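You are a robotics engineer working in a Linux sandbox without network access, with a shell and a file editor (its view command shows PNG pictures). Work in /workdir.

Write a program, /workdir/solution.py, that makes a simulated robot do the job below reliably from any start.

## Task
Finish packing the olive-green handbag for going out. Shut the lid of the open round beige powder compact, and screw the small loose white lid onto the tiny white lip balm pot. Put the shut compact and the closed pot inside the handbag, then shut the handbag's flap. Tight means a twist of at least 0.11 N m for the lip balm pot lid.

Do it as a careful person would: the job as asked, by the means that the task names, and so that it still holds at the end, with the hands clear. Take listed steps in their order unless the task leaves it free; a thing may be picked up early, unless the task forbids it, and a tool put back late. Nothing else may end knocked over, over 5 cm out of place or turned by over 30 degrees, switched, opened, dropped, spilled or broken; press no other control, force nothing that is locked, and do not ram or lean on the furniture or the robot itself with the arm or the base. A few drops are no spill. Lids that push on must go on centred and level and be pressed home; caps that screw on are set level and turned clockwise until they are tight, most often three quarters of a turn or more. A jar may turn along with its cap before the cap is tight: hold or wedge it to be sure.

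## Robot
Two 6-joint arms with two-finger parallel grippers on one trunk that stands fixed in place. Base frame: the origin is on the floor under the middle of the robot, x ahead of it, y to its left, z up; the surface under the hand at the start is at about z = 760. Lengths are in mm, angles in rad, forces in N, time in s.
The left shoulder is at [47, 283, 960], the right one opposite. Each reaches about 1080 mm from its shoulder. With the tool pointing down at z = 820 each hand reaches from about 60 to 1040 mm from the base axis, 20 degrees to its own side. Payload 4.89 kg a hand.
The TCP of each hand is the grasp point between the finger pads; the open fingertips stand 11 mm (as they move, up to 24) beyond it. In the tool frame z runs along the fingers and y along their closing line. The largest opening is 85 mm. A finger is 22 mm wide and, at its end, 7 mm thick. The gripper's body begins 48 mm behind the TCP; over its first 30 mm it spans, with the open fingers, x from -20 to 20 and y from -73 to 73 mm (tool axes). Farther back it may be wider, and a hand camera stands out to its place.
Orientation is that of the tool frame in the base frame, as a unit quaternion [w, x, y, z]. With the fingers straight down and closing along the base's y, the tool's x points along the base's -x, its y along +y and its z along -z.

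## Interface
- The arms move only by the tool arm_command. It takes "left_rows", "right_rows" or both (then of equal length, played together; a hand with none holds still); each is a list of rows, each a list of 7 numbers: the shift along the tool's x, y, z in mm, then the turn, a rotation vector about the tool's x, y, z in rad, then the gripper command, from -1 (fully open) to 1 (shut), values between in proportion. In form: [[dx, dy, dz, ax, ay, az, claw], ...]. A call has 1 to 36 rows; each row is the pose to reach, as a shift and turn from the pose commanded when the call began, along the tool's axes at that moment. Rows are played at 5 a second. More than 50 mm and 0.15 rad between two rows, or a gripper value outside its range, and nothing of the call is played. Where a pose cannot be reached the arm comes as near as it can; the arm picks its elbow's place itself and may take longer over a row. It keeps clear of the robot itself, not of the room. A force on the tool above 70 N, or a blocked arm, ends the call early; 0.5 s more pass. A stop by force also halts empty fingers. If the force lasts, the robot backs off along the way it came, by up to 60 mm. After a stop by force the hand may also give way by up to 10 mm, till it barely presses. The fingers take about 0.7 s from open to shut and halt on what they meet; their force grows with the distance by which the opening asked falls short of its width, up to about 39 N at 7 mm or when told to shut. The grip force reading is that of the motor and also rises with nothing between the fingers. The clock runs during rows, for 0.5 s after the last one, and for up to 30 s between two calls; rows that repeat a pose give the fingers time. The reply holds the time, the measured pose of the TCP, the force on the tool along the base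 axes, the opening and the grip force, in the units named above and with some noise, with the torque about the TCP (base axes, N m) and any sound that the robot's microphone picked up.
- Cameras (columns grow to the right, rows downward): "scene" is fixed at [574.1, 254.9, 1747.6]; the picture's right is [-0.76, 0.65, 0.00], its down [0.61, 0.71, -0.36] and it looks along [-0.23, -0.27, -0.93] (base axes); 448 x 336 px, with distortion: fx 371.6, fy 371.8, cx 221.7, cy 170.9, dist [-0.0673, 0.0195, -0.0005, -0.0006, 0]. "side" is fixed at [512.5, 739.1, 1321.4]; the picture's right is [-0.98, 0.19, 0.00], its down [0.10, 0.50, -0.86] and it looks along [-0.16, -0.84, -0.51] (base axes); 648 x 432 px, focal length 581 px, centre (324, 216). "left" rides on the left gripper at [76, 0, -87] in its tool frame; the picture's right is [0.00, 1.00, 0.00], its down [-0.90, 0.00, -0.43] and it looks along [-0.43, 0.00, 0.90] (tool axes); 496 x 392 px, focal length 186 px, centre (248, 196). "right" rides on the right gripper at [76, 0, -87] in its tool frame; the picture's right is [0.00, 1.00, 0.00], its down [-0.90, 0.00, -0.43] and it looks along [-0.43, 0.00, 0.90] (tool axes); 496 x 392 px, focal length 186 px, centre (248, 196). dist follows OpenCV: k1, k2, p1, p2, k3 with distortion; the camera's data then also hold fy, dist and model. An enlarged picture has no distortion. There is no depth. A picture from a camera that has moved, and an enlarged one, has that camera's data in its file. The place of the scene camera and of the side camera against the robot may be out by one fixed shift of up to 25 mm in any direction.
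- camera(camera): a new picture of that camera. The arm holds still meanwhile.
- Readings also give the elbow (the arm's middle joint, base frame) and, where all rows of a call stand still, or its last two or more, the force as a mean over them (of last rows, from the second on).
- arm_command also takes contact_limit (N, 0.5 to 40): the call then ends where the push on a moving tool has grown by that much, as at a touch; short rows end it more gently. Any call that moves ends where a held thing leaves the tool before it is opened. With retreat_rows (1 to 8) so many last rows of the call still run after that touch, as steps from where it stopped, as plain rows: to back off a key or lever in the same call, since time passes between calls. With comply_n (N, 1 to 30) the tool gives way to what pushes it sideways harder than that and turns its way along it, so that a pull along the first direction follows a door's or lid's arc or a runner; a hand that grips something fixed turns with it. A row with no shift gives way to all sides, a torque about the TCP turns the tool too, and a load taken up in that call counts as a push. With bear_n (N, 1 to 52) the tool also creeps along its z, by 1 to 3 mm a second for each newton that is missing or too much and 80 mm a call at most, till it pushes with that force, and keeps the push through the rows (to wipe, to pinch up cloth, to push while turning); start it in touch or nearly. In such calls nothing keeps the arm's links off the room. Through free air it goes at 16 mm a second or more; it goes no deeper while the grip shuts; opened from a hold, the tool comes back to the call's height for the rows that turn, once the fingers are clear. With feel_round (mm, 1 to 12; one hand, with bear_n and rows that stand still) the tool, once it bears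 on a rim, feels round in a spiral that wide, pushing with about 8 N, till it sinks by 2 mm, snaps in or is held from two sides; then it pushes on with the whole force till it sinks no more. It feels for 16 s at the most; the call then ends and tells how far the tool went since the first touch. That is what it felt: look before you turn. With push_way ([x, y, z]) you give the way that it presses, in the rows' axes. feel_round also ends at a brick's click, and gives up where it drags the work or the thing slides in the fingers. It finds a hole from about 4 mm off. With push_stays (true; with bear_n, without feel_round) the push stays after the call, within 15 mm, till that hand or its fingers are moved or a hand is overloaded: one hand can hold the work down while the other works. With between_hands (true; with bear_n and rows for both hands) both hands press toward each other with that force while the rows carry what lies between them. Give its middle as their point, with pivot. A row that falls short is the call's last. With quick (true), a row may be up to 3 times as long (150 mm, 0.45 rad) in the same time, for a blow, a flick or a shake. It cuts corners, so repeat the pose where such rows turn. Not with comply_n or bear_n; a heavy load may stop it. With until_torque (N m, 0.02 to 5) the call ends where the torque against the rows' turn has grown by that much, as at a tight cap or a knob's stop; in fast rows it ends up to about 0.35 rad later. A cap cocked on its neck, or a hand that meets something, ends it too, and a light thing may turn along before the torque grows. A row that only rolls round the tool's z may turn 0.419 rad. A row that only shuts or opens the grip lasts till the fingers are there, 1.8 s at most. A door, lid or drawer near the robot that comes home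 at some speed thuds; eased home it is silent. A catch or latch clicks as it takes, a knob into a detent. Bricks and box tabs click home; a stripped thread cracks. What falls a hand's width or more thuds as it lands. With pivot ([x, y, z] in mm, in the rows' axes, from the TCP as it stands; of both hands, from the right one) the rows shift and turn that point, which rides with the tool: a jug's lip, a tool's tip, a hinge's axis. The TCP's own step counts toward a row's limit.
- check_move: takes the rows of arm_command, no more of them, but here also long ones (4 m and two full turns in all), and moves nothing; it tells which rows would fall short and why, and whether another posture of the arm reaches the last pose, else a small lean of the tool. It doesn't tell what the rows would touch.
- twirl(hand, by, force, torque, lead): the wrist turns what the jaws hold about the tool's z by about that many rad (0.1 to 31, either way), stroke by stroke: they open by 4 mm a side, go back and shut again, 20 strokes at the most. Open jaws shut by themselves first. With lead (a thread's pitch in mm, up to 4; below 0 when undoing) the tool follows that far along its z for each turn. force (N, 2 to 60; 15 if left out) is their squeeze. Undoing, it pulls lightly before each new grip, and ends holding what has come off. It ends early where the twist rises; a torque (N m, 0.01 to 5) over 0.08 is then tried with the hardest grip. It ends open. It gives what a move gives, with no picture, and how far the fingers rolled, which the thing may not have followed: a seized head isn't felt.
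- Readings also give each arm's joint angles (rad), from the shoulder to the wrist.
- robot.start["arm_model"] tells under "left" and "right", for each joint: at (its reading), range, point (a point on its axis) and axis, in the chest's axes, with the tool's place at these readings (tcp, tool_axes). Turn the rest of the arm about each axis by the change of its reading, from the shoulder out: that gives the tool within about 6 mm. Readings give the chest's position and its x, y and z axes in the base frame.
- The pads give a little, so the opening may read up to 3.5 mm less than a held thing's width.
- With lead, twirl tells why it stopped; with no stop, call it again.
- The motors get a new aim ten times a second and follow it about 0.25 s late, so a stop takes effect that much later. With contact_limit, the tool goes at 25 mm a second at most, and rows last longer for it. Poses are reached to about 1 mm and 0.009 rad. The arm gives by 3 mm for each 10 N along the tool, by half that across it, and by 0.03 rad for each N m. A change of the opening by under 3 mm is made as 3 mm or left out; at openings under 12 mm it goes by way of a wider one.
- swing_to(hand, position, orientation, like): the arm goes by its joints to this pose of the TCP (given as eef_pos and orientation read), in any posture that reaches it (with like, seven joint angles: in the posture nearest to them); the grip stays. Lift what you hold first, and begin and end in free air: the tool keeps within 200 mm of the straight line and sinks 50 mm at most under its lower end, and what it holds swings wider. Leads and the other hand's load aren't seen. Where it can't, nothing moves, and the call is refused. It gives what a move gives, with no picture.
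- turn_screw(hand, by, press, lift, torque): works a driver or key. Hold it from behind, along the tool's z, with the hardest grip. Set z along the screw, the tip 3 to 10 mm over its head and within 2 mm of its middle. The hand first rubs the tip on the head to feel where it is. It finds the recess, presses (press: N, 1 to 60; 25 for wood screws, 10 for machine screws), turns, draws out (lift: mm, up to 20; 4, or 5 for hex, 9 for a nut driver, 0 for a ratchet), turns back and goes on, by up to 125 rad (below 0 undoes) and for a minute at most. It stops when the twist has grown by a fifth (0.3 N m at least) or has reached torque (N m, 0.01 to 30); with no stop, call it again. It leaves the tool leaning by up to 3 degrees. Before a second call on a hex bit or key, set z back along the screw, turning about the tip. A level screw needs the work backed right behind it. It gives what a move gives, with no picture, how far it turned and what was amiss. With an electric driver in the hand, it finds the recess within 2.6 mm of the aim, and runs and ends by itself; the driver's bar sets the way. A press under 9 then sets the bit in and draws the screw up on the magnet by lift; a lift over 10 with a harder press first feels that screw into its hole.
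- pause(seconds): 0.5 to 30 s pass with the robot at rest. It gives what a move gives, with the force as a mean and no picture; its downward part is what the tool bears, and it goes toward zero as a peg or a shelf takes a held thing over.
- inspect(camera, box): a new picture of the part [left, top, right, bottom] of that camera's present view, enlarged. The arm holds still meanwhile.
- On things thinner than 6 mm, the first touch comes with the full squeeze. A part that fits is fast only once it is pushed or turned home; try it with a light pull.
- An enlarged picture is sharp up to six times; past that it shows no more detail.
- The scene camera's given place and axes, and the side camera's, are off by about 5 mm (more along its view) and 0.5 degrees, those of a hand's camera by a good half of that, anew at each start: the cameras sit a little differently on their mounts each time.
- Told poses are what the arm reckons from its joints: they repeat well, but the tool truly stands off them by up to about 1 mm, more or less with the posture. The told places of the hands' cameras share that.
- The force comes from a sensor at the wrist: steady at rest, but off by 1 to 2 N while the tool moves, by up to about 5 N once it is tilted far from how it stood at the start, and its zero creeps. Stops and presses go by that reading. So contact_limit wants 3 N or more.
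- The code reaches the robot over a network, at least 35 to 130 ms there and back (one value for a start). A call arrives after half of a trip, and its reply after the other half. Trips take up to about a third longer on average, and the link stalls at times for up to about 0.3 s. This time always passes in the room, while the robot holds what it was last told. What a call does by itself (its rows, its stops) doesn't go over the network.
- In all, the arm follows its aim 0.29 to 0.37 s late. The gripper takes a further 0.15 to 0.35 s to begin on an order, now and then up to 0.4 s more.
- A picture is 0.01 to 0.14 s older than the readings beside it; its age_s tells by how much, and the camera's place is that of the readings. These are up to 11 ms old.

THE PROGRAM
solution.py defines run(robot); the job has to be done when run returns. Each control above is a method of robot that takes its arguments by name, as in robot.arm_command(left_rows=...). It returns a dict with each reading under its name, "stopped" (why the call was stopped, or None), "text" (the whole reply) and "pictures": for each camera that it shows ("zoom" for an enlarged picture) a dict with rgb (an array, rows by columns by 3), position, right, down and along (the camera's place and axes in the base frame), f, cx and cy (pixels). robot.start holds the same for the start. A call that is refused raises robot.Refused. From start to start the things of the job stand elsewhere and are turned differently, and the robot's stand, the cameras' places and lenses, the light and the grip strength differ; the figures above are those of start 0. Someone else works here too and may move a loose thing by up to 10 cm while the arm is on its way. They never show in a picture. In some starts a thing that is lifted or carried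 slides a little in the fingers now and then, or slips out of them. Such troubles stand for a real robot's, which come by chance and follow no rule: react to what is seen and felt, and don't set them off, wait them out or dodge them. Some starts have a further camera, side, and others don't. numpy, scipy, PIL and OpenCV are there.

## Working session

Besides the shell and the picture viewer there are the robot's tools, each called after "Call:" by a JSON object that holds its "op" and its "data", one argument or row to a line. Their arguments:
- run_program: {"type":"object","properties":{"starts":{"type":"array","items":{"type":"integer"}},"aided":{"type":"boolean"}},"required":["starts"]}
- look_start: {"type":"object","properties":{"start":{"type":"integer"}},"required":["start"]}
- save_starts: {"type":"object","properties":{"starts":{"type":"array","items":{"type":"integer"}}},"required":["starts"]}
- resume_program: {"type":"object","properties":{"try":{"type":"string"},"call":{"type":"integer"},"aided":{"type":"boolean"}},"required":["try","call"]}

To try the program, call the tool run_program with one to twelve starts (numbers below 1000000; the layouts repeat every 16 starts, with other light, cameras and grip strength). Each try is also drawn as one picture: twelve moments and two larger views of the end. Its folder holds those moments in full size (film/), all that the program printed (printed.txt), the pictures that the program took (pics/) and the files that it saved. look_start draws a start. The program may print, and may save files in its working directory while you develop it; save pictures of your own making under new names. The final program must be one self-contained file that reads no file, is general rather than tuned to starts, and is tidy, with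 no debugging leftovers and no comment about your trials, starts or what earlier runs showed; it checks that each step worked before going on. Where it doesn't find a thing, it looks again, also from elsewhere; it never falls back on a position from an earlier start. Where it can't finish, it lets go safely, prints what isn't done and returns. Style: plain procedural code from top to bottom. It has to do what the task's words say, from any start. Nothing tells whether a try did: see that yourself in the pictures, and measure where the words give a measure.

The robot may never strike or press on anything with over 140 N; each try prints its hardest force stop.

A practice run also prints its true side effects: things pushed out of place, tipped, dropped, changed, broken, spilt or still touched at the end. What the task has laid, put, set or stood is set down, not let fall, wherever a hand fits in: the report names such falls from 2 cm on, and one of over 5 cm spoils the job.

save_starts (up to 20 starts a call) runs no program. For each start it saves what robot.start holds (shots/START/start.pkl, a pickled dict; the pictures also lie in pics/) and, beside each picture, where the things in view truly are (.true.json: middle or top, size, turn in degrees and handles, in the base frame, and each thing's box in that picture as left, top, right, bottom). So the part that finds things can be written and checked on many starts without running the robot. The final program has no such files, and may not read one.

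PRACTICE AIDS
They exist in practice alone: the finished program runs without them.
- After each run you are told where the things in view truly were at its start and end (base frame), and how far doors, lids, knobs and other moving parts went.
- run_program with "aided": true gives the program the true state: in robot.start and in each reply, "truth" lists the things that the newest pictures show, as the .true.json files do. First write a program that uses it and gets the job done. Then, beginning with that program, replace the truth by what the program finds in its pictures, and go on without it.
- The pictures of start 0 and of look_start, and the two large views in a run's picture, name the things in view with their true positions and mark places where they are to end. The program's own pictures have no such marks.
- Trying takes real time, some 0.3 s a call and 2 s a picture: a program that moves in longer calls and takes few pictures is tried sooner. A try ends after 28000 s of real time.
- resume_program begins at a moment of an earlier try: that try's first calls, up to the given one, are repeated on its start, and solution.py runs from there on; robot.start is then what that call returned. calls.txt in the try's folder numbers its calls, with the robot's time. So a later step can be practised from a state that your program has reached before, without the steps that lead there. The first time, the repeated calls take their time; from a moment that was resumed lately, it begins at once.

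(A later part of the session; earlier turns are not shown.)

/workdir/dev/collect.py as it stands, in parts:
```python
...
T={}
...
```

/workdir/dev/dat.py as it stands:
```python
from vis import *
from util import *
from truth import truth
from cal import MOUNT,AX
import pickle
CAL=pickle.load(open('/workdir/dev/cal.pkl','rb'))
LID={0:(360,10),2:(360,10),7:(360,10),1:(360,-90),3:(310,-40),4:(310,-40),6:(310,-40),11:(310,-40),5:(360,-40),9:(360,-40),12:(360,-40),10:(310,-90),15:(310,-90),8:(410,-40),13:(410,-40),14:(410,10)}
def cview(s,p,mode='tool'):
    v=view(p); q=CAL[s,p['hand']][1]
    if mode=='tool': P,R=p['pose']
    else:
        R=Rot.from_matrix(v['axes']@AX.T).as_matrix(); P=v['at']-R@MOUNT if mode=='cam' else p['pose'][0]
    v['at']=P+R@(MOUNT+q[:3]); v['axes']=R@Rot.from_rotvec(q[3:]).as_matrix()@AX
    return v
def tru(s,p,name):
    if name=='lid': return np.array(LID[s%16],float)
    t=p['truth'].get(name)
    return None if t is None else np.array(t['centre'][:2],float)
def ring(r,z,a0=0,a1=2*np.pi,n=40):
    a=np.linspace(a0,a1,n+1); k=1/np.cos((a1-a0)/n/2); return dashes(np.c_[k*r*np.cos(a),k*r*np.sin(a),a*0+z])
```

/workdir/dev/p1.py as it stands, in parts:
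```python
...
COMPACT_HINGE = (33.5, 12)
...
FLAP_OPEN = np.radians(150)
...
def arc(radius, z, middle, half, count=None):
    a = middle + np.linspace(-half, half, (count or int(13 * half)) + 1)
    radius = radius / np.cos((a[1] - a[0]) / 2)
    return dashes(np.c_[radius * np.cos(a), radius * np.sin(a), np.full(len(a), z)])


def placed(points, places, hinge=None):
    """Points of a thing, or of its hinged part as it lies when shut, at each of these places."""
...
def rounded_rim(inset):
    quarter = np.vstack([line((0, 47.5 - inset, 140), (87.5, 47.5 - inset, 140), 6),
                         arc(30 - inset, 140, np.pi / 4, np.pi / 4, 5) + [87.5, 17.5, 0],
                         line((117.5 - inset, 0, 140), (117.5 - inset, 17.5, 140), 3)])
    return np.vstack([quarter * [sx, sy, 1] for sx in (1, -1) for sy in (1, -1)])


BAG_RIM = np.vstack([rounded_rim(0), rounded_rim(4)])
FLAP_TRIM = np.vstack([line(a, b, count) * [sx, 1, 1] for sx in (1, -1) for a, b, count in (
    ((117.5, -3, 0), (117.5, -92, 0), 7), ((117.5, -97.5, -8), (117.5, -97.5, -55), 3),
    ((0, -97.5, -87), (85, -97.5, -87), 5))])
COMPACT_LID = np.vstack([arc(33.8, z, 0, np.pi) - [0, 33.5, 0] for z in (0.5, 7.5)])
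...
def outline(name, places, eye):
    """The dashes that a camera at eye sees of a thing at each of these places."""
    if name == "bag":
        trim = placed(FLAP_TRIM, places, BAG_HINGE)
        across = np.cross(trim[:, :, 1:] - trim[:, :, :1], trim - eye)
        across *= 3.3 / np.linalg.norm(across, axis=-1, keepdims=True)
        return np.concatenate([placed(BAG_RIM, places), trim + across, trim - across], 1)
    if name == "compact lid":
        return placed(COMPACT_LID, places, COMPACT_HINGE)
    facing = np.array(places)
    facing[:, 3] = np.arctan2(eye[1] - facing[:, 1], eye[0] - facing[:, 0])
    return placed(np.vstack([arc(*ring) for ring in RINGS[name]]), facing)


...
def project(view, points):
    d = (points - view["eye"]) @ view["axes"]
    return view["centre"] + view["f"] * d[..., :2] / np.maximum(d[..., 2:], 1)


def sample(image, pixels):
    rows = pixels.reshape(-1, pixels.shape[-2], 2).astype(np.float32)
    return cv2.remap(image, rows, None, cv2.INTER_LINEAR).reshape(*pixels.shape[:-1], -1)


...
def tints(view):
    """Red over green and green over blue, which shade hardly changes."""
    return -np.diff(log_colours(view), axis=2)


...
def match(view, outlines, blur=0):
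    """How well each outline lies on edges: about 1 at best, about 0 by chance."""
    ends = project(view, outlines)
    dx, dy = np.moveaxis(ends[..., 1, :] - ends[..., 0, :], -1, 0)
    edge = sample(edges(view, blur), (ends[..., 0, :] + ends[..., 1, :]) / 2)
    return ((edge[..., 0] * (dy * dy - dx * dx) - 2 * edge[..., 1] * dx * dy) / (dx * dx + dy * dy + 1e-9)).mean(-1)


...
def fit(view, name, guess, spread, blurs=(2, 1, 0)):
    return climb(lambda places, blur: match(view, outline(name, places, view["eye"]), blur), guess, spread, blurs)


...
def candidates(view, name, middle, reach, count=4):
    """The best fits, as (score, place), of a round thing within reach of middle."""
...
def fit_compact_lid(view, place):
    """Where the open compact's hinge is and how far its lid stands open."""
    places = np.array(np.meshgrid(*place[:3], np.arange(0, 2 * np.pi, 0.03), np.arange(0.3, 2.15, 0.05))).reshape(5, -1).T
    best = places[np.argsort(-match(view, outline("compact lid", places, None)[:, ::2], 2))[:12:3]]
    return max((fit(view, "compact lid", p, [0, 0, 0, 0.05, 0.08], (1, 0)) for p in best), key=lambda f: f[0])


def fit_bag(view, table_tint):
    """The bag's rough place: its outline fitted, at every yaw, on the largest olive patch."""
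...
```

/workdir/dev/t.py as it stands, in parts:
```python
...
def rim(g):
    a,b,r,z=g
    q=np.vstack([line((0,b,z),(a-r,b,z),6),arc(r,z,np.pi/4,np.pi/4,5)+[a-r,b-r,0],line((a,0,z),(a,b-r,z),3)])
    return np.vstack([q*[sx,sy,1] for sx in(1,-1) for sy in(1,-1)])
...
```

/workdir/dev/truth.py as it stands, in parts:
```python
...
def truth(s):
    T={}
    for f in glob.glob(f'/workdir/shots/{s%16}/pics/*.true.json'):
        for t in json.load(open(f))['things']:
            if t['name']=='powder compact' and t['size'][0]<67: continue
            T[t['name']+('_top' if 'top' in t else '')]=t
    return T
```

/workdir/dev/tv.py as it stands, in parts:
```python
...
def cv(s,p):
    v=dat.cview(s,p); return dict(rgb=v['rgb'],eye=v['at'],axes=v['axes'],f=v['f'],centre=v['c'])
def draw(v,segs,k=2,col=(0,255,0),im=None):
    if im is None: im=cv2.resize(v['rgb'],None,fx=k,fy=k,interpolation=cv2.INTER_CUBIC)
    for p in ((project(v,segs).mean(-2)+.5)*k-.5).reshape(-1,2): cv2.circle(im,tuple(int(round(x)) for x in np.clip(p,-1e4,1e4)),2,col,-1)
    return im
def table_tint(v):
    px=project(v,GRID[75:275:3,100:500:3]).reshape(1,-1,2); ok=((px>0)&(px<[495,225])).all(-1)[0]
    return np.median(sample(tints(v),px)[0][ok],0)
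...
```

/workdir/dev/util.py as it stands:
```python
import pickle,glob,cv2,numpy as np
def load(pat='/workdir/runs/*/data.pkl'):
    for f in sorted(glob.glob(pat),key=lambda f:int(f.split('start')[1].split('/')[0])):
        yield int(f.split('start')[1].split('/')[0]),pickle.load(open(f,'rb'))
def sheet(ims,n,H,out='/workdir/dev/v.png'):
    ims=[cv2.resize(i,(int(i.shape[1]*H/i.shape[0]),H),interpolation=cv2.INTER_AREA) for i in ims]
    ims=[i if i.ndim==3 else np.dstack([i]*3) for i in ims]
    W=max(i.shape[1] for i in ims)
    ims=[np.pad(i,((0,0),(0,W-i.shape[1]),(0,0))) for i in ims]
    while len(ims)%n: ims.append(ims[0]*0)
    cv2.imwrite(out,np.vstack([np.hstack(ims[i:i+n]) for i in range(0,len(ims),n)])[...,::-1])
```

```bash
cd /workdir/dev; cat >> t.py <<'E'
X,Y=np.meshgrid(np.arange(-130,130,1/6),np.arange(-60,60,1/6))
P=np.dstack([X,Y,X*0+140]); ims=[sample(vs[0]['rgb'].astype(np.float32),project(vs[0],placed(P,q[None])[0])) for vs,q in zip(V,Q)]
m=np.mean(ims,0); g=np.mean([np.hypot(*np.gradient(cv2.GaussianBlur(np.log(i.mean(2)+12),(0,0),2))) for i in ims],0)
for nm,pr,ax in(('x',g[330:390].mean(0),X[0]),('y',g[:,400:1100].mean(1),Y[:,0])):
    print(nm,[(round(ax[i],1).item(),round(pr[i]*1000).__int__()) for i in range(1,len(pr)-1) if pr[i]>pr[i-1] and pr[i]>pr[i+1] and pr[i]>.004])
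m=np.clip(m*1.5,0,255).astype(np.uint8); g=np.dstack([np.clip(g*9000,0,255).astype(np.uint8)]*3)
for im in (m,g):
  for gg in([117.5,47.5,30,140],[113.5,43.5,26,140]):
    for p in rim(gg).mean(1): cv2.circle(im,(int((p[0]+130)*6),int((p[1]+60)*6)),2,(255,0,0),-1)
sheet([m,g],1,600)
E
python3 t.py | tail -2
```

```text
x [(-117.3, 33), (-113.2, 21), (-108.3, 8), (-104.8, 5), (-103.7, 5), (-101.5, 4), (-98.0, 5), (-95.8, 6), (-93.5, 8), (-91.7, 9), (-89.5, 6), (-88.7, 6), (-86.3, 10), (-84.5, 9), (-82.3, 7), (-79.3, 8), (-74.2, 11), (-72.8, 10), (-70.3, 7), (-66.7, 4), (-63.5, 5), (-61.8, 5), (-60.2, 6), (-57.7, 6), (-55.0, 4), (-52.7, 4), (26.8, 4), (30.3, 4), (39.0, 4), (41.2, 4), (44.2, 4), (46.5, 6), (48.7, 6), (51.7, 5), (54.0, 6), (57.8, 5), (59.5, 4), (62.3, 5), (63.5, 4), (65.3, 5), (66.0, 5), (69.0, 5), (71.7, 6), (74.5, 9), (79.7, 8), (80.8, 8), (81.8, 8), (83.3, 9), (86.0, 9), (88.2, 9), (90.2, 8), (93.0, 10), (94.5, 12), (100.2, 6), (103.5, 5), (105.7, 8), (109.2, 11), (113.2, 24), (117.7, 36)]
y [(-47.5, 18), (-45.5, 7), (-43.0, 25), (-37.7, 12), (-35.0, 8), (-32.3, 7), (-29.2, 9), (-25.8, 10), (-23.2, 10), (-19.2, 7), (-16.5, 5), (-1.3, 5), (10.2, 5), (19.8, 6), (24.7, 7), (29.2, 7), (30.8, 7), (33.2, 9), (39.2, 20), (41.8, 17), (45.7, 25), (47.7, 39)]
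```

View /workdir/dev/v.png

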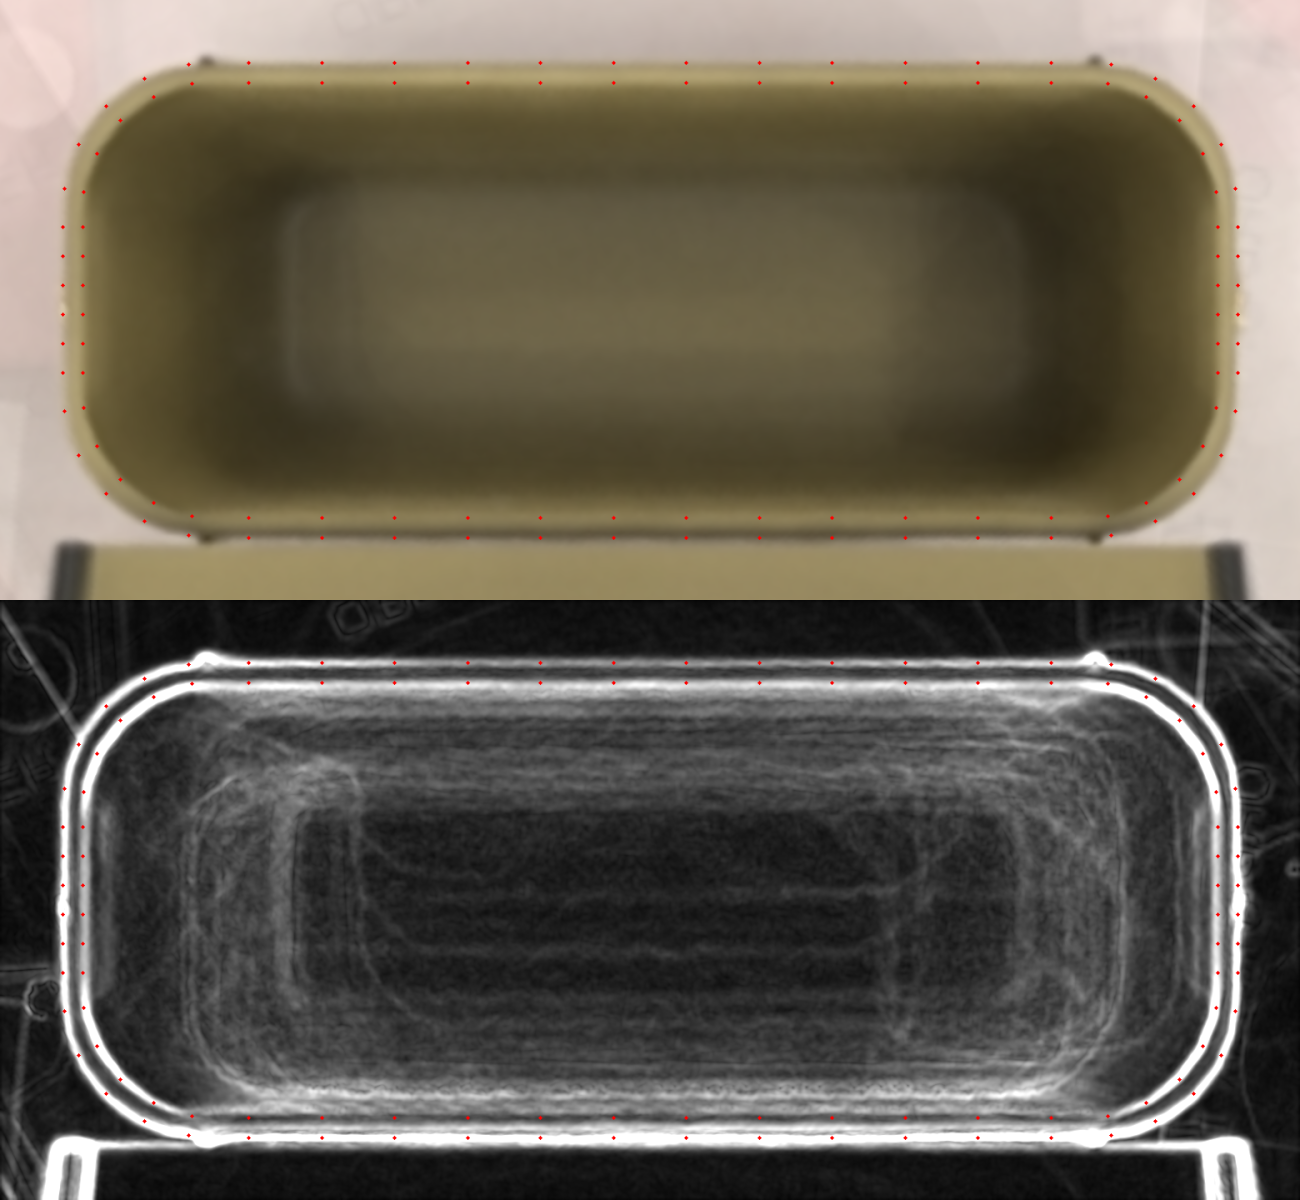

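```bash
cd /workdir/dev; python3 - <<'E'
s=open('p1.py').read()
s=s.replace("rounded_rim(4)]","rounded_rim(4.6)]")
s=s.replace("""    ((117.5, -3, 0), (117.5, -92, 0), 7), ((117.5, -97.5, -8), (117.5, -97.5, -55), 3),
    ((0, -97.5, -87), (85, -97.5, -87), 5))])""","""    ((113.5, -3, 0), (113.5, -85, 0), 7), ((113.5, -101.5, -8), (113.5, -101.5, -55), 3),
    ((0, -101, -90), (80, -101, -90), 5))])""").replace("across *= 3.3","across *= 3.6")
open('p1.py','w').write(s)
E
cat > t.py <<'E'
from tv import *
for s,D in load():
    out=[]; t0=time.time()
    t=dat.truth(s)['olive handbag_top']; T=np.array([*t['top'][:2],760,np.radians(t['yaw']),FLAP_OPEN])
    v=cv(s,D['bagfull']); c0,q=fit_bag(v,table_tint(v));v=cv(s,D['bag']); c,q=fit(v,'bag',q,[2,2,0,.02,.0],(2,1,0)); print(s,'bag',round(c0,2),round(c,2),(q-T)[:2].round(1),np.degrees((q[3]-T[3]+np.pi)%(2*np.pi)-np.pi).round(1))
    V=[cv(s,p) for p in D['tiles']]; M=[(x,y) for x in (390,650) for y in(-430,-150,130)]
    for name,tn,k in(('lid','lid','lid'),('pot','lip balm pot','pot'),('open compact','powder compact','compact')):
        t=dat.tru(s,D['full'],tn)
        if t is None: t=np.array(dat.truth(s).get(tn,{'centre':[0,0]})['centre'][:2])
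        C=sorted([f for v,m in zip(V,M) for f in candidates(v,name,m,150,3)],key=lambda f:-f[0])
        good=[round(c,2) for c,q in C if np.linalg.norm(q[:2]-t)<4][:1]; bad=[(round(c,2),q[:2].astype(int).tolist()) for c,q in C if np.linalg.norm(q[:2]-t)>=4][:2]
        z=[]
        for p in [D[x] for x in ['far_'+k] if x in D]+D['near_'+k][:2]:
            v=cv(s,p); c,q=candidates(v,name,t,8,2)[0]; z.append(round(c,2))
            if k=='compact':
                c,q=fit_compact_lid(v,q); y=p['truth'].get(tn,{}).get('yaw',0); z.append((round(c,2),int((np.degrees(q[3])-y+180)%360-180),int(np.degrees(q[4]))))
            if k=='pot': z.append((q[:2]-t).round(1).tolist())
        print('  ',k,good,bad,z)
print(time.time()-t0)
E
time python3 t.py
```

```text
16 bag 0.62 0.69 [-0.6  0.3] 0.3
   lid [0.77] [(0.41, [689, -117]), (0.4, [313, -125])] []
   pot [0.5] [(0.31, [359, 13]), (0.3, [635, -33])] [0.53, [0.4, 0.5], 0.51, [0.2, 0.3], 0.51, [0.2, 0.3]]
   compact [0.58] [(0.44, [691, -244]), (0.41, [404, -169])] [0.74, (0.51, 41, 16), 0.67, (0.4, 149, 43), 0.71, (0.44, -99, 43)]
17 bag 0.56 0.62 [0.2 0.7] 0.4
   lid [0.78] [(0.52, [356, -225]), (0.47, [349, -224])] []
   pot [0.55] [(0.32, [634, -129]), (0.3, [430, 208])] [0.53, [-0.3, 0.1], 0.46, [-0.2, 0.3], 0.54, [0.1, 0.3]]
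   compact [0.54] [(0.43, [689, -342]), (0.38, [398, -399])] [0.68, (0.49, 167, 55), 0.69, (0.44, 167, 39), 0.67, (0.43, -93, 39)]
18 bag 0.54 0.61 [ 0.8 -0.8] -0.1
   lid [0.8] [(0.53, [455, -304]), (0.44, [461, -309])] []
   pot [0.61] [(0.3, [357, 13]), (0.28, [632, -33])] [0.6, [-1.2, 0.5], 0.65, [-0.9, 0.6], 0.6, [-0.9, 0.3]]
   compact [0.61] [(0.42, [688, -244]), (0.4, [686, -242])] [0.82, (0.52, -145, 23), 0.72, (0.44, 15, 38), 0.76, (0.4, 130, 49)]
19 bag 0.61 0.61 [-0.2 -0.5] -0.5
   lid [0.85] [(0.54, [373, -106]), (0.5, [368, -105])] [0.94, 0.87, 0.82]
   pot [0.5] [(0.31, [588, -83]), (0.27, [424, 110])] [0.52, [0.4, 0.2], 0.54, [0.2, -0.5], 0.53, [0.2, 0.1]]
   compact [0.46] [(0.47, [641, -293]), (0.47, [641, -293])] [0.56, (0.34, 24, 55)]
20 bag 0.54 0.6 [-0.1  0.3] -0.3
   lid [0.84] [(0.54, [434, -90]), (0.43, [638, -167])] [0.92, 0.81, 0.78]
   pot [0.59] [(0.31, [587, -83]), (0.28, [770, -299])] [0.55, [-0.4, 0.5], 0.47, [-0.3, -0.1], 0.51, [0.2, 0.3]]
   compact [0.58] [(0.46, [642, -291]), (0.46, [642, -291])] [0.8, (0.65, -162, -12), 0.72, (0.51, 40, -2), 0.77, (0.4, 126, 42)]
21 bag 0.63 0.68 [ 0.8 -0.4] 0.4
   lid [0.83] [(0.47, [330, -109]), (0.46, [330, -109])] [0.92, 0.76, 0.82]
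   pot [0.53] [(0.31, [634, -81]), (0.27, [640, -162])] [0.58, [0.1, 0.0], 0.56, [-0.2, 0.1], 0.58, [-0.4, -0.0]]
   compact [0.63] [(0.44, [690, -293]), (0.43, [690, -293])] [0.81, (0.53, 173, 20), 0.81, (0.45, 85, 44), 0.8, (0.44, -169, 47)]
22 bag 0.55 0.57 [-0.1 -0.2] 0.5
   lid [0.82] [(0.56, [529, -270]), (0.47, [528, -270])] [0.95, 0.81, 0.8]
   pot [0.58] [(0.33, [588, -83]), (0.27, [790, -388])] [0.58, [0.9, 0.1], 0.6, [0.2, 0.1], 0.56, [0.3, 0.3]]
   compact [0.65] [(0.48, [641, -293]), (0.47, [641, -293])] [0.86, (0.44, 165, 40), 0.78, (0.39, -155, 43), 0.82, (0.54, -59, -2)]
23 bag 0.6 0.61 [ 0.7 -0.1] 0.0
   lid [0.79] [(0.43, [300, -70]), (0.4, [636, -137])] [0.85, 0.77, 0.78]
   pot [0.44] [(0.31, [358, 13]), (0.3, [633, -34])] [0.55, [-0.2, 0.1], 0.45, [0.4, 0.1], 0.53, [0.3, -0.1]]
   compact [0.5] [(0.43, [690, -244]), (0.4, [688, -238])] [0.7, (0.44, 3, 39), 0.74, (0.44, -171, 44), 0.77, (0.4, -64, 45)]
24 bag 0.61 0.62 [-0.2  0. ] 0.1
   lid [0.8] [(0.44, [641, -200]), (0.41, [690, -160])] [0.88, 0.03]
   pot [0.53] [(0.3, [682, -81]), (0.28, [409, -37])] [0.52, [0.2, 0.8], 0.53, [0.3, -0.0], 0.51, [0.5, 0.3]]
   compact [0.58] [(0.46, [739, -292]), (0.46, [739, -292])] [0.67, (0.42, -41, 39), 0.73, (0.42, -177, 43), 0.71, (0.48, -88, -2)]
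25 bag 0.6 0.62 [ 0.4 -1.2] -0.3
   lid [0.82] [(0.63, [377, -286]), (0.61, [377, -286])] [0.88, 0.8, 0.82]
   pot [0.61] [(0.3, [633, -82]), (0.25, [639, -162])] [0.59, [0.3, -0.0], 0.06, [8.2, 1.4], 0.04, [-3.7, -7.2]]
   compact [0.62] [(0.47, [690, -293]), (0.46, [690, -292])] [0.83, (0.46, 150, 14), 0.73, (0.55, 42, -1), 0.78, (0.45, 139, 44)]
26 bag 0.54 0.57 [0.3 0.1] 0.3
   lid [0.85] [(0.5, [423, -123]), (0.42, [632, -268])] [0.91, 0.83, 0.78]
   pot [0.7] [(0.31, [585, -131]), (0.29, [308, -88])] [0.56, [0.6, 0.2], 0.48, [-0.5, 0.1], 0.52, [-0.0, 0.5]]
   compact [0.64] [(0.48, [641, -342]), (0.43, [766, -44])] [0.76, (0.4, -41, 26), 0.72, (0.45, -50, -1), 0.74, (0.5, 94, -1)]
27 bag 0.59 0.62 [-0.5  0.1] -0.2
   lid [0.88] [(0.58, [312, -242]), (0.58, [312, -242])] [0.92, 0.08, 0.76]
   pot [0.58] [(0.3, [587, -83]), (0.28, [525, 96])] [0.58, [0.3, -0.0], 0.54, [0.0, 0.0], 0.53, [-0.3, -0.3]]
   compact [0.34] [(0.43, [641, -293]), (0.43, [640, -293])] [0.65, (0.38, 43, 53), 0.7, (0.32, 160, 38), 0.66, (0.35, -93, 43)]
28 bag 0.54 0.55 [-1.  -1.4] -0.1
   lid [0.79] [(0.58, [361, 87]), (0.37, [636, -187])] [0.89, 0.8, 0.8]
   pot [0.57] [(0.31, [634, -83]), (0.26, [357, -44])] [0.58, [0.7, 0.4], 0.55, [0.4, -0.4], 0.55, [0.2, -0.0]]
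   compact [0.62] [(0.45, [689, -294]), (0.44, [689, -294])] [0.81, (0.45, -121, 21), 0.69, (0.45, -132, -2), 0.76, (0.39, 76, 42)]
29 bag 0.57 0.63 [-0.8 -0.9] -0.5
   lid [0.78] [(0.51, [461, -78]), (0.51, [455, -78])] [0.83, 0.79, 0.79]
   pot [0.64] [(0.31, [683, -83]), (0.29, [410, -37])] [0.58, [0.6, -0.2], 0.0, [-8.0, -7.9], 0.0, [-7.8, -8.0]]
   compact [0.57] [(0.48, [740, -294]), (0.45, [739, -293])] [0.78, (0.45, 160, 40), 0.75, (0.44, 169, 42), 0.75, (0.47, -100, 36)]
30 bag 0.61 0.65 [0.2 0.3] -0.6
   lid [0.8] [(0.54, [487, -253]), (0.49, [494, -257])] [0.87, 0.28, 0.35]
   pot [0.63] [(0.32, [681, -33]), (0.3, [407, 13])] [0.63, [-1.0, -0.3], 0.56, [-0.7, -0.1], 0.53, [-0.6, 0.2]]
   compact [0.56] [(0.44, [739, -242]), (0.39, [735, -238])] [0.78, (0.5, 153, 45)]
31 bag 0.61 0.66 [-1.2 -0.8] 0.1
   lid [0.84] [(0.47, [373, -94]), (0.41, [631, -269])] [0.94]
   pot [0.51] [(0.3, [586, -131]), (0.27, [310, -96])] [0.5, [0.3, -0.1]]
   compact [0.57] [(0.43, [641, -343]), (0.42, [766, -45])] [0.77, (0.56, 38, -1)]
3.4512081146240234
real	1m0.808s
user	0m59.403s
sys	0m1.054s
```

```bash
cd /workdir/dev; cat > t.py <<'E'
from tv import *
from scipy.ndimage import maximum_filter
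rs=np.arange(24,37,.2); zs=np.arange(-4,13,.25); acc=0; n=0; ims=[]; W=[]
for s,D in load():
    tt=table_tint(cv(s,D['full']))
    for p in [D['far_compact']]+D['near_compact']:
        t=p['truth'].get('powder compact'); l=p['truth'].get('beige compact lid')
        if not t or not l: continue
        v=cv(s,p); c,q=candidates(v,'open compact',t['centre'],6,1)[0]; q[3]=np.radians(t['yaw']); q[4]=np.radians(l['now']); W.append((v,q))
        if p is D['far_compact']:
            ti=sample(tints(v),project(v,placed(arc(15,12,0,np.pi)[:,0],q[None])))[0].mean(0)-tt; print(s,tt.round(2),ti.round(2),end=' | ')
        L=np.array([arc(r,z,0,np.pi)-[0,33.5,0] for z in zs for r in rs])
        acc=acc+match(v,placed(L,q[None],COMPACT_HINGE)[0],0).reshape(len(zs),len(rs)); n+=1
        if len(ims)<12 and s in(16,19,30,31,27): ims.append(draw(v,outline('compact lid',q[None],None))[60:-30,150:-150])
acc/=n
i,j=np.nonzero((acc==maximum_filter(acc,5))&(acc>.2)); print([(round(rs[b],1).item(),round(zs[a],1).item(),round(acc[a,b],2).item()) for a,b in zip(i,j)])
sheet(ims,4,420)
E
time python3 t.py
```

```text
16 [ 0.01 -0.02] [0.13 0.22] | 17 [0.1  0.03] [0.15 0.22] | 18 [0.07 0.02] [0.13 0.21] | 19 [0.07 0.04] [0.15 0.22] | 20 [0.06 0.06] [0.14 0.22] | 21 [0.05 0.  ] [0.13 0.22] | 22 [0.07 0.08] [0.15 0.23] | 23 [0.04 0.02] [0.14 0.23] | 24 [0.11 0.04] [0.15 0.22] | 25 [0.05 0.04] [0.14 0.23] | 26 [0.07 0.05] [0.13 0.22] | 27 [ 0.05 -0.03] [0.15 0.22] | 28 [0.05 0.03] [0.13 0.22] | 29 [0.06 0.02] [0.14 0.22] | 30 [0.04 0.04] [0.14 0.23] | 31 [0.05 0.01] [0.15 0.23] | [(29.0, -0.5, 0.63), (34.2, 0.0, 0.59), (34.6, 1.5, 0.37), (27.2, 2.0, 0.24), (33.2, 8.2, 0.36)]
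real	0m7.527s
user	0m7.394s
sys	0m0.351s
```

View /workdir/dev/v.png

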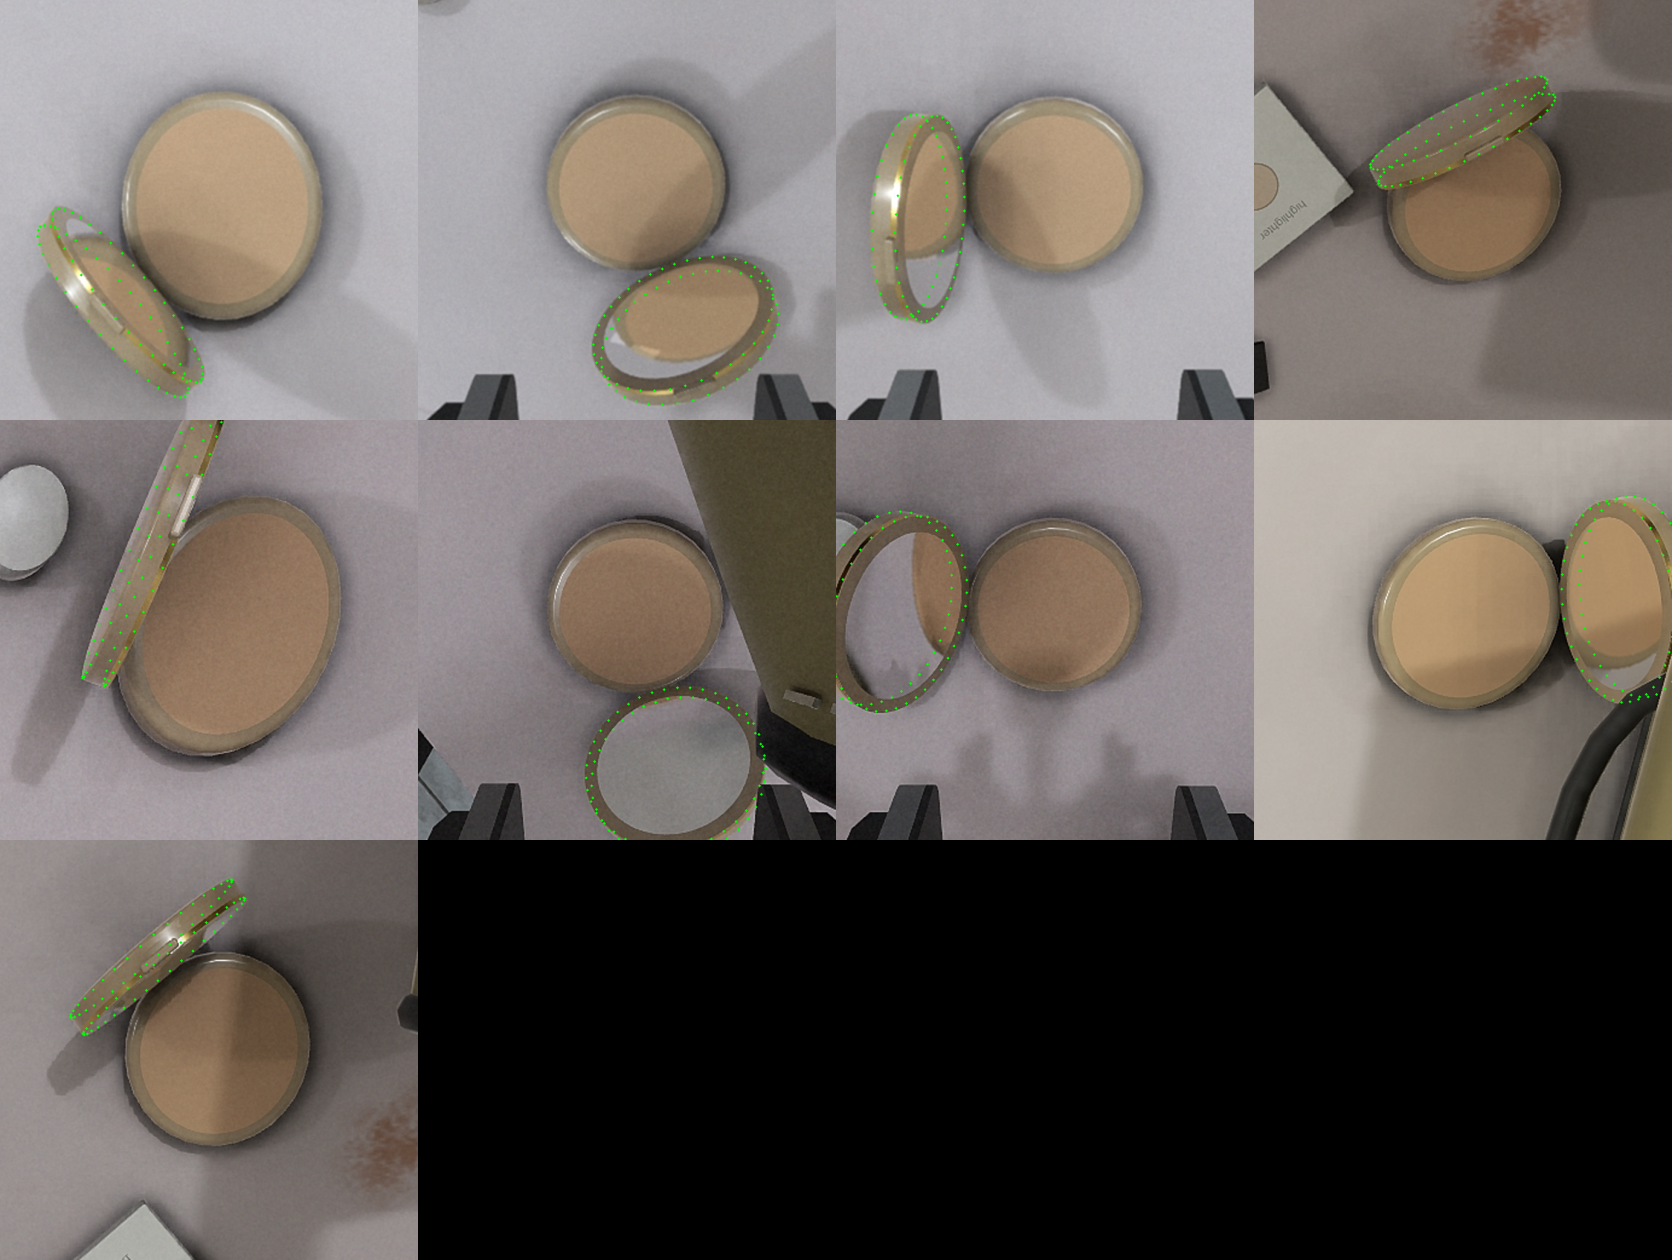

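```bash
cd /workdir; ls runs/011_start0; cat runs/010_start0/printed.txt | cut -c1-260 | head -30; cat runs/008_start0/printed.txt | cut -c1-260 | head -20; grep -h -o "[0-9.]* [a-z].*None$" runs/00[4-7]*/printed.txt | cut -c1-10 | head -1; grep -h -i -E "contact|touch|block" runs/*/printed.txt | cut -c1-250 | head -8; cat runs/011_start0/calls.txt | cut -c1-200 | head -20
```

```text
calls.txt
film
film.png
pics
printed.txt
solution.py
 t 68.6 [313.1, -123.3, 821.8] F [0.4, 0.4, -0.3] M [-0.06, 0.04, 0.0] o 9.6 0.1 None None
 t 70.1 [313.2, -124.7, 812.7] F [-0.4, -0.3, 0.6] M [0.06, -0.07, -0.01] o 9.6 0.0 None None
 t 71.7 [313.2, -124.5, 809.5] F [-1.4, -1.1, 10.6] M [0.03, 0.0, 0.02] o 9.6 0.4 None None
 t 73.5 [313.7, -124.1, 809.2] F [-1.9, -0.4, 18.2] M [0.09, -0.06, 0.01] o 9.6 0.4 None None
20 0 -1.789 t 77.8 [314.2, -123.8, 809.2] F [-0.7, -0.9, 20.3] M [0.09, -0.12, 0.01] o 9.6 0.1 None None
20 1 -1.491 t 82.1 [313.9, -123.8, 809.2] F [-0.6, -1.2, 19.8] M [0.09, -0.1, 0.02] o 9.6 0.0 None None
    [('lip balm pot', [315.0, -122.0, 771.0], 28.0, 0, None), ('lip balm pot lid', [315.0, -122.0, 780.0], 142.0, 0, None)]
 t 84.5 [315.0, -123.0, 808.7] F [-2.0, -1.0, 29.3] M [0.05, 0.05, 0.0] o 8.4 0.1 None None
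30 0 -1.196 t 88.8 [315.3, -122.9, 808.6] F [-1.9, -0.5, 30.9] M [0.03, -0.02, 0.04] o 8.4 0.8 None None
30 1 -0.894 t 93.1 [315.0, -123.1, 808.6] F [-1.2, -0.5, 30.0] M [0.06, -0.07, 0.04] o 8.4 0.3 None None
    [('lip balm pot', [317.0, -122.0, 771.0], 1.0, 0, None), ('lip balm pot lid', [317.0, -122.0, 780.0], 108.0, 1, None)]
 t 94.9 [315.1, -122.8, 808.4] F [-1.8, -1.1, 38.5] M [0.01, -0.02, -0.01] o 8.8 1.6 None None
40 0 -0.59 t 99.2 [315.6, -122.1, 808.4] F [-0.9, 0.8, 40.5] M [0.05, -0.04, 0.06] o 8.8 1.7 None None
40 1 -0.291 t 103.5 [315.6, -122.6, 808.4] F [-0.4, 1.0, 38.2] M [0.05, -0.11, 0.1] o 8.8 1.3 None None
    [('lip balm pot', [318.0, -122.0, 771.0], -28.0, 0, None), ('lip balm pot lid', [318.0, -122.0, 780.0], 75.0, 1, None)]
 t 105.5 [316.0, -122.6, 808.4] F [-1.0, 0.9, 43.7] M [-0.07, -0.06, 0.0] o 8.8 2.0 None None
45 0 0.009 t 109.7 [316.3, -122.7, 808.4] F [-0.5, 0.5, 43.6] M [-0.02, -0.08, 0.09] o 8.8 2.0 None None
45 1 0.309 t 114.0 [316.2, -122.7, 808.3] F [-1.4, 0.7, 46.1] M [-0.03, -0.02, 0.09] o 9.2 2.4 None None
    [('lip balm pot', [318.0, -123.0, 771.0], -57.0, 0, None), ('lip balm pot lid', [318.0, -123.0, 780.0], 41.0, 1, None)]
 t 115.7 [316.3, -122.5, 808.3] F [-1.5, 0.3, 48.9] M [-0.06, 0.0, -0.01] o 9.2 3.0 None None
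50 0 0.607 t 120.0 [316.3, -122.3, 808.3] F [-0.1, -1.8, 49.1] M [0.01, -0.06, 0.12] o 9.2 2.2 None None
50 1 0.906 t 124.3 [316.6, -122.1, 808.2] F [-1.7, 0.1, 48.6] M [0.04, -0.03, 0.12] o 9.2 3.1 None None
    [('lip balm pot', [318.0, -122.0, 771.0], -90.0, 0, None), ('lip balm pot lid', [318.0, -122.0, 780.0], 8.0, 1, None)]
 t 59.5 [312.5, -124.3, 818.2] F [-0.8, -0.6, 0.8] M [0.1, -0.13, -0.02] o 9.6 0.1 None None
 t 60.4 [313.4, -125.4, 818.4] F [-0.3, 0.2, 0.0] M [-0.04, -0.06, -0.01] o 9.6 0.0 None None
 t 62.1 [313.7, -125.4, 809.4] F [-1.7, -1.5, 11.9] M [0.02, 0.03, 0.0] o 9.6 0.2 None None
 t 63.8 [314.1, -125.4, 809.1] F [-1.1, -0.5, 19.3] M [-0.01, 0.07, 0.0] o 9.6 0.2 None None
20 0 3.056 t 66.6 [314.9, -125.9, 808.6] F [-0.5, 1.3, 17.3] M [0.07, -0.08, 0.0] o 8.8 0.3 None None
20 1 3.061 t 68.1 [315.3, -126.8, 808.7] F [-1.6, 2.5, 19.9] M [0.05, 0.06, 0.01] o 8.8 0.3 None None
    [('lip balm pot', [316.0, -123.0, 771.0], 53.0, 1, None), ('lip balm pot lid', [316.0, -124.0, 780.0], 174.0, 1, None)]
 t 69.8 [316.3, -126.9, 808.2] F [-2.9, 1.5, 28.5] M [0.02, 0.12, 0.02] o 9.2 1.5 None None
30 0 3.061 t 71.3 [317.1, -128.0, 808.3] F [-3.5, 3.9, 31.2] M [0.02, 0.08, 0.02] o 9.6 2.2 None None
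30 1 3.058 t 72.8 [318.1, -128.8, 808.3] F [-3.7, 4.1, 31.1] M [0.05, 0.06, 0.01] o 9.2 1.6 None None
    [('lip balm pot', [318.0, -125.0, 771.0], 53.0, 1, None), ('lip balm pot lid', [318.0, -126.0, 780.0], 174.0, 1, None)]
 t 74.5 [318.7, -129.4, 808.0] F [-4.6, 3.3, 38.9] M [0.03, 0.12, 0.0] o 10.0 3.4 None None
40 0 3.056 t 76.0 [319.3, -130.4, 807.9] F [-4.0, 4.1, 41.8] M [0.12, 0.13, 0.02] o 10.0 4.0 None None
40 1 3.056 t 77.5 [319.8, -131.4, 808.0] F [-4.2, 5.2, 39.4] M [0.12, 0.07, -0.01] o 9.6 2.7 None None
    [('lip balm pot', [320.0, -128.0, 771.0], 52.0, 1, None), ('lip balm pot lid', [320.0, -128.0, 780.0], 173.0, 1, None)]
 t 79.2 [320.7, -132.0, 807.8] F [-4.4, 4.2, 44.6] M [0.08, 0.08, 0.0] o 10.0 4.3 None None
45 0 3.058 t 80.7 [321.3, -133.2, 807.8] F [-4.2, 5.5, 44.1] M [0.27, -0.03, 0.01] o 10.0 4.1 None None
45 1 3.056 t 82.2 [321.9, -134.8, 807.7] F [-3.8, 5.2, 46.8] M [0.31, 0.04, 0.02] o 10.4 4.9 None None
    [('lip balm pot', [322.0, -131.0, 771.0], 52.0, 1, None), ('lip balm pot lid', [322.0, -131.0, 780.0], 172.0, 1, None)]
 t 83.9 [322.7, -135.5, 807.6] F [-5.2, 4.7, 49.9] M [0.17, 0.2, 0.02] o 10.4 5.3 None None
 t 6.6 [35
left_contact_force: [0.1, 0.4, 0.1]
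right_contact_force: [0.2, -1.3, -0.4]
chest axes: [[1.0, 0.0, 0.0], [0.0, 1.0, 0.0], [0.0, 0.0, 1.0]] ['stopped', 'text', 'clock', 'left_eef_pos', 'left_orientation', 'left_contact_force', 'left_moment', 'left_opening', 'left_finger_force', 'left_joint angles', 'left_elbow', 'right_eef_p
left_contact_force: [0.3, 0.1, -0.8]
right_contact_force: [-0.4, -0.1, 0.5]
left_contact_force: [0.6, -0.3, -0.4]
right_contact_force: [-1.7, -1.3, 9.3]
left_contact_force: [0.5, -0.4, -0.4]
1 2.7 s arm_command
2 4.2 s arm_command
3 6.6 s arm_command
4 6.7 s camera
5 9.2 s arm_command
6 9.2 s camera
7 11.7 s arm_command
8 11.8 s camera
9 14.2 s arm_command
10 14.3 s camera
11 16.8 s arm_command
12 16.8 s camera
13 19.3 s arm_command
14 19.4 s camera
15 21.7 s arm_command
16 21.7 s camera
17 23.4 s arm_command
18 23.5 s camera
19 25.9 s arm_command
20 29.0 s arm_command
```

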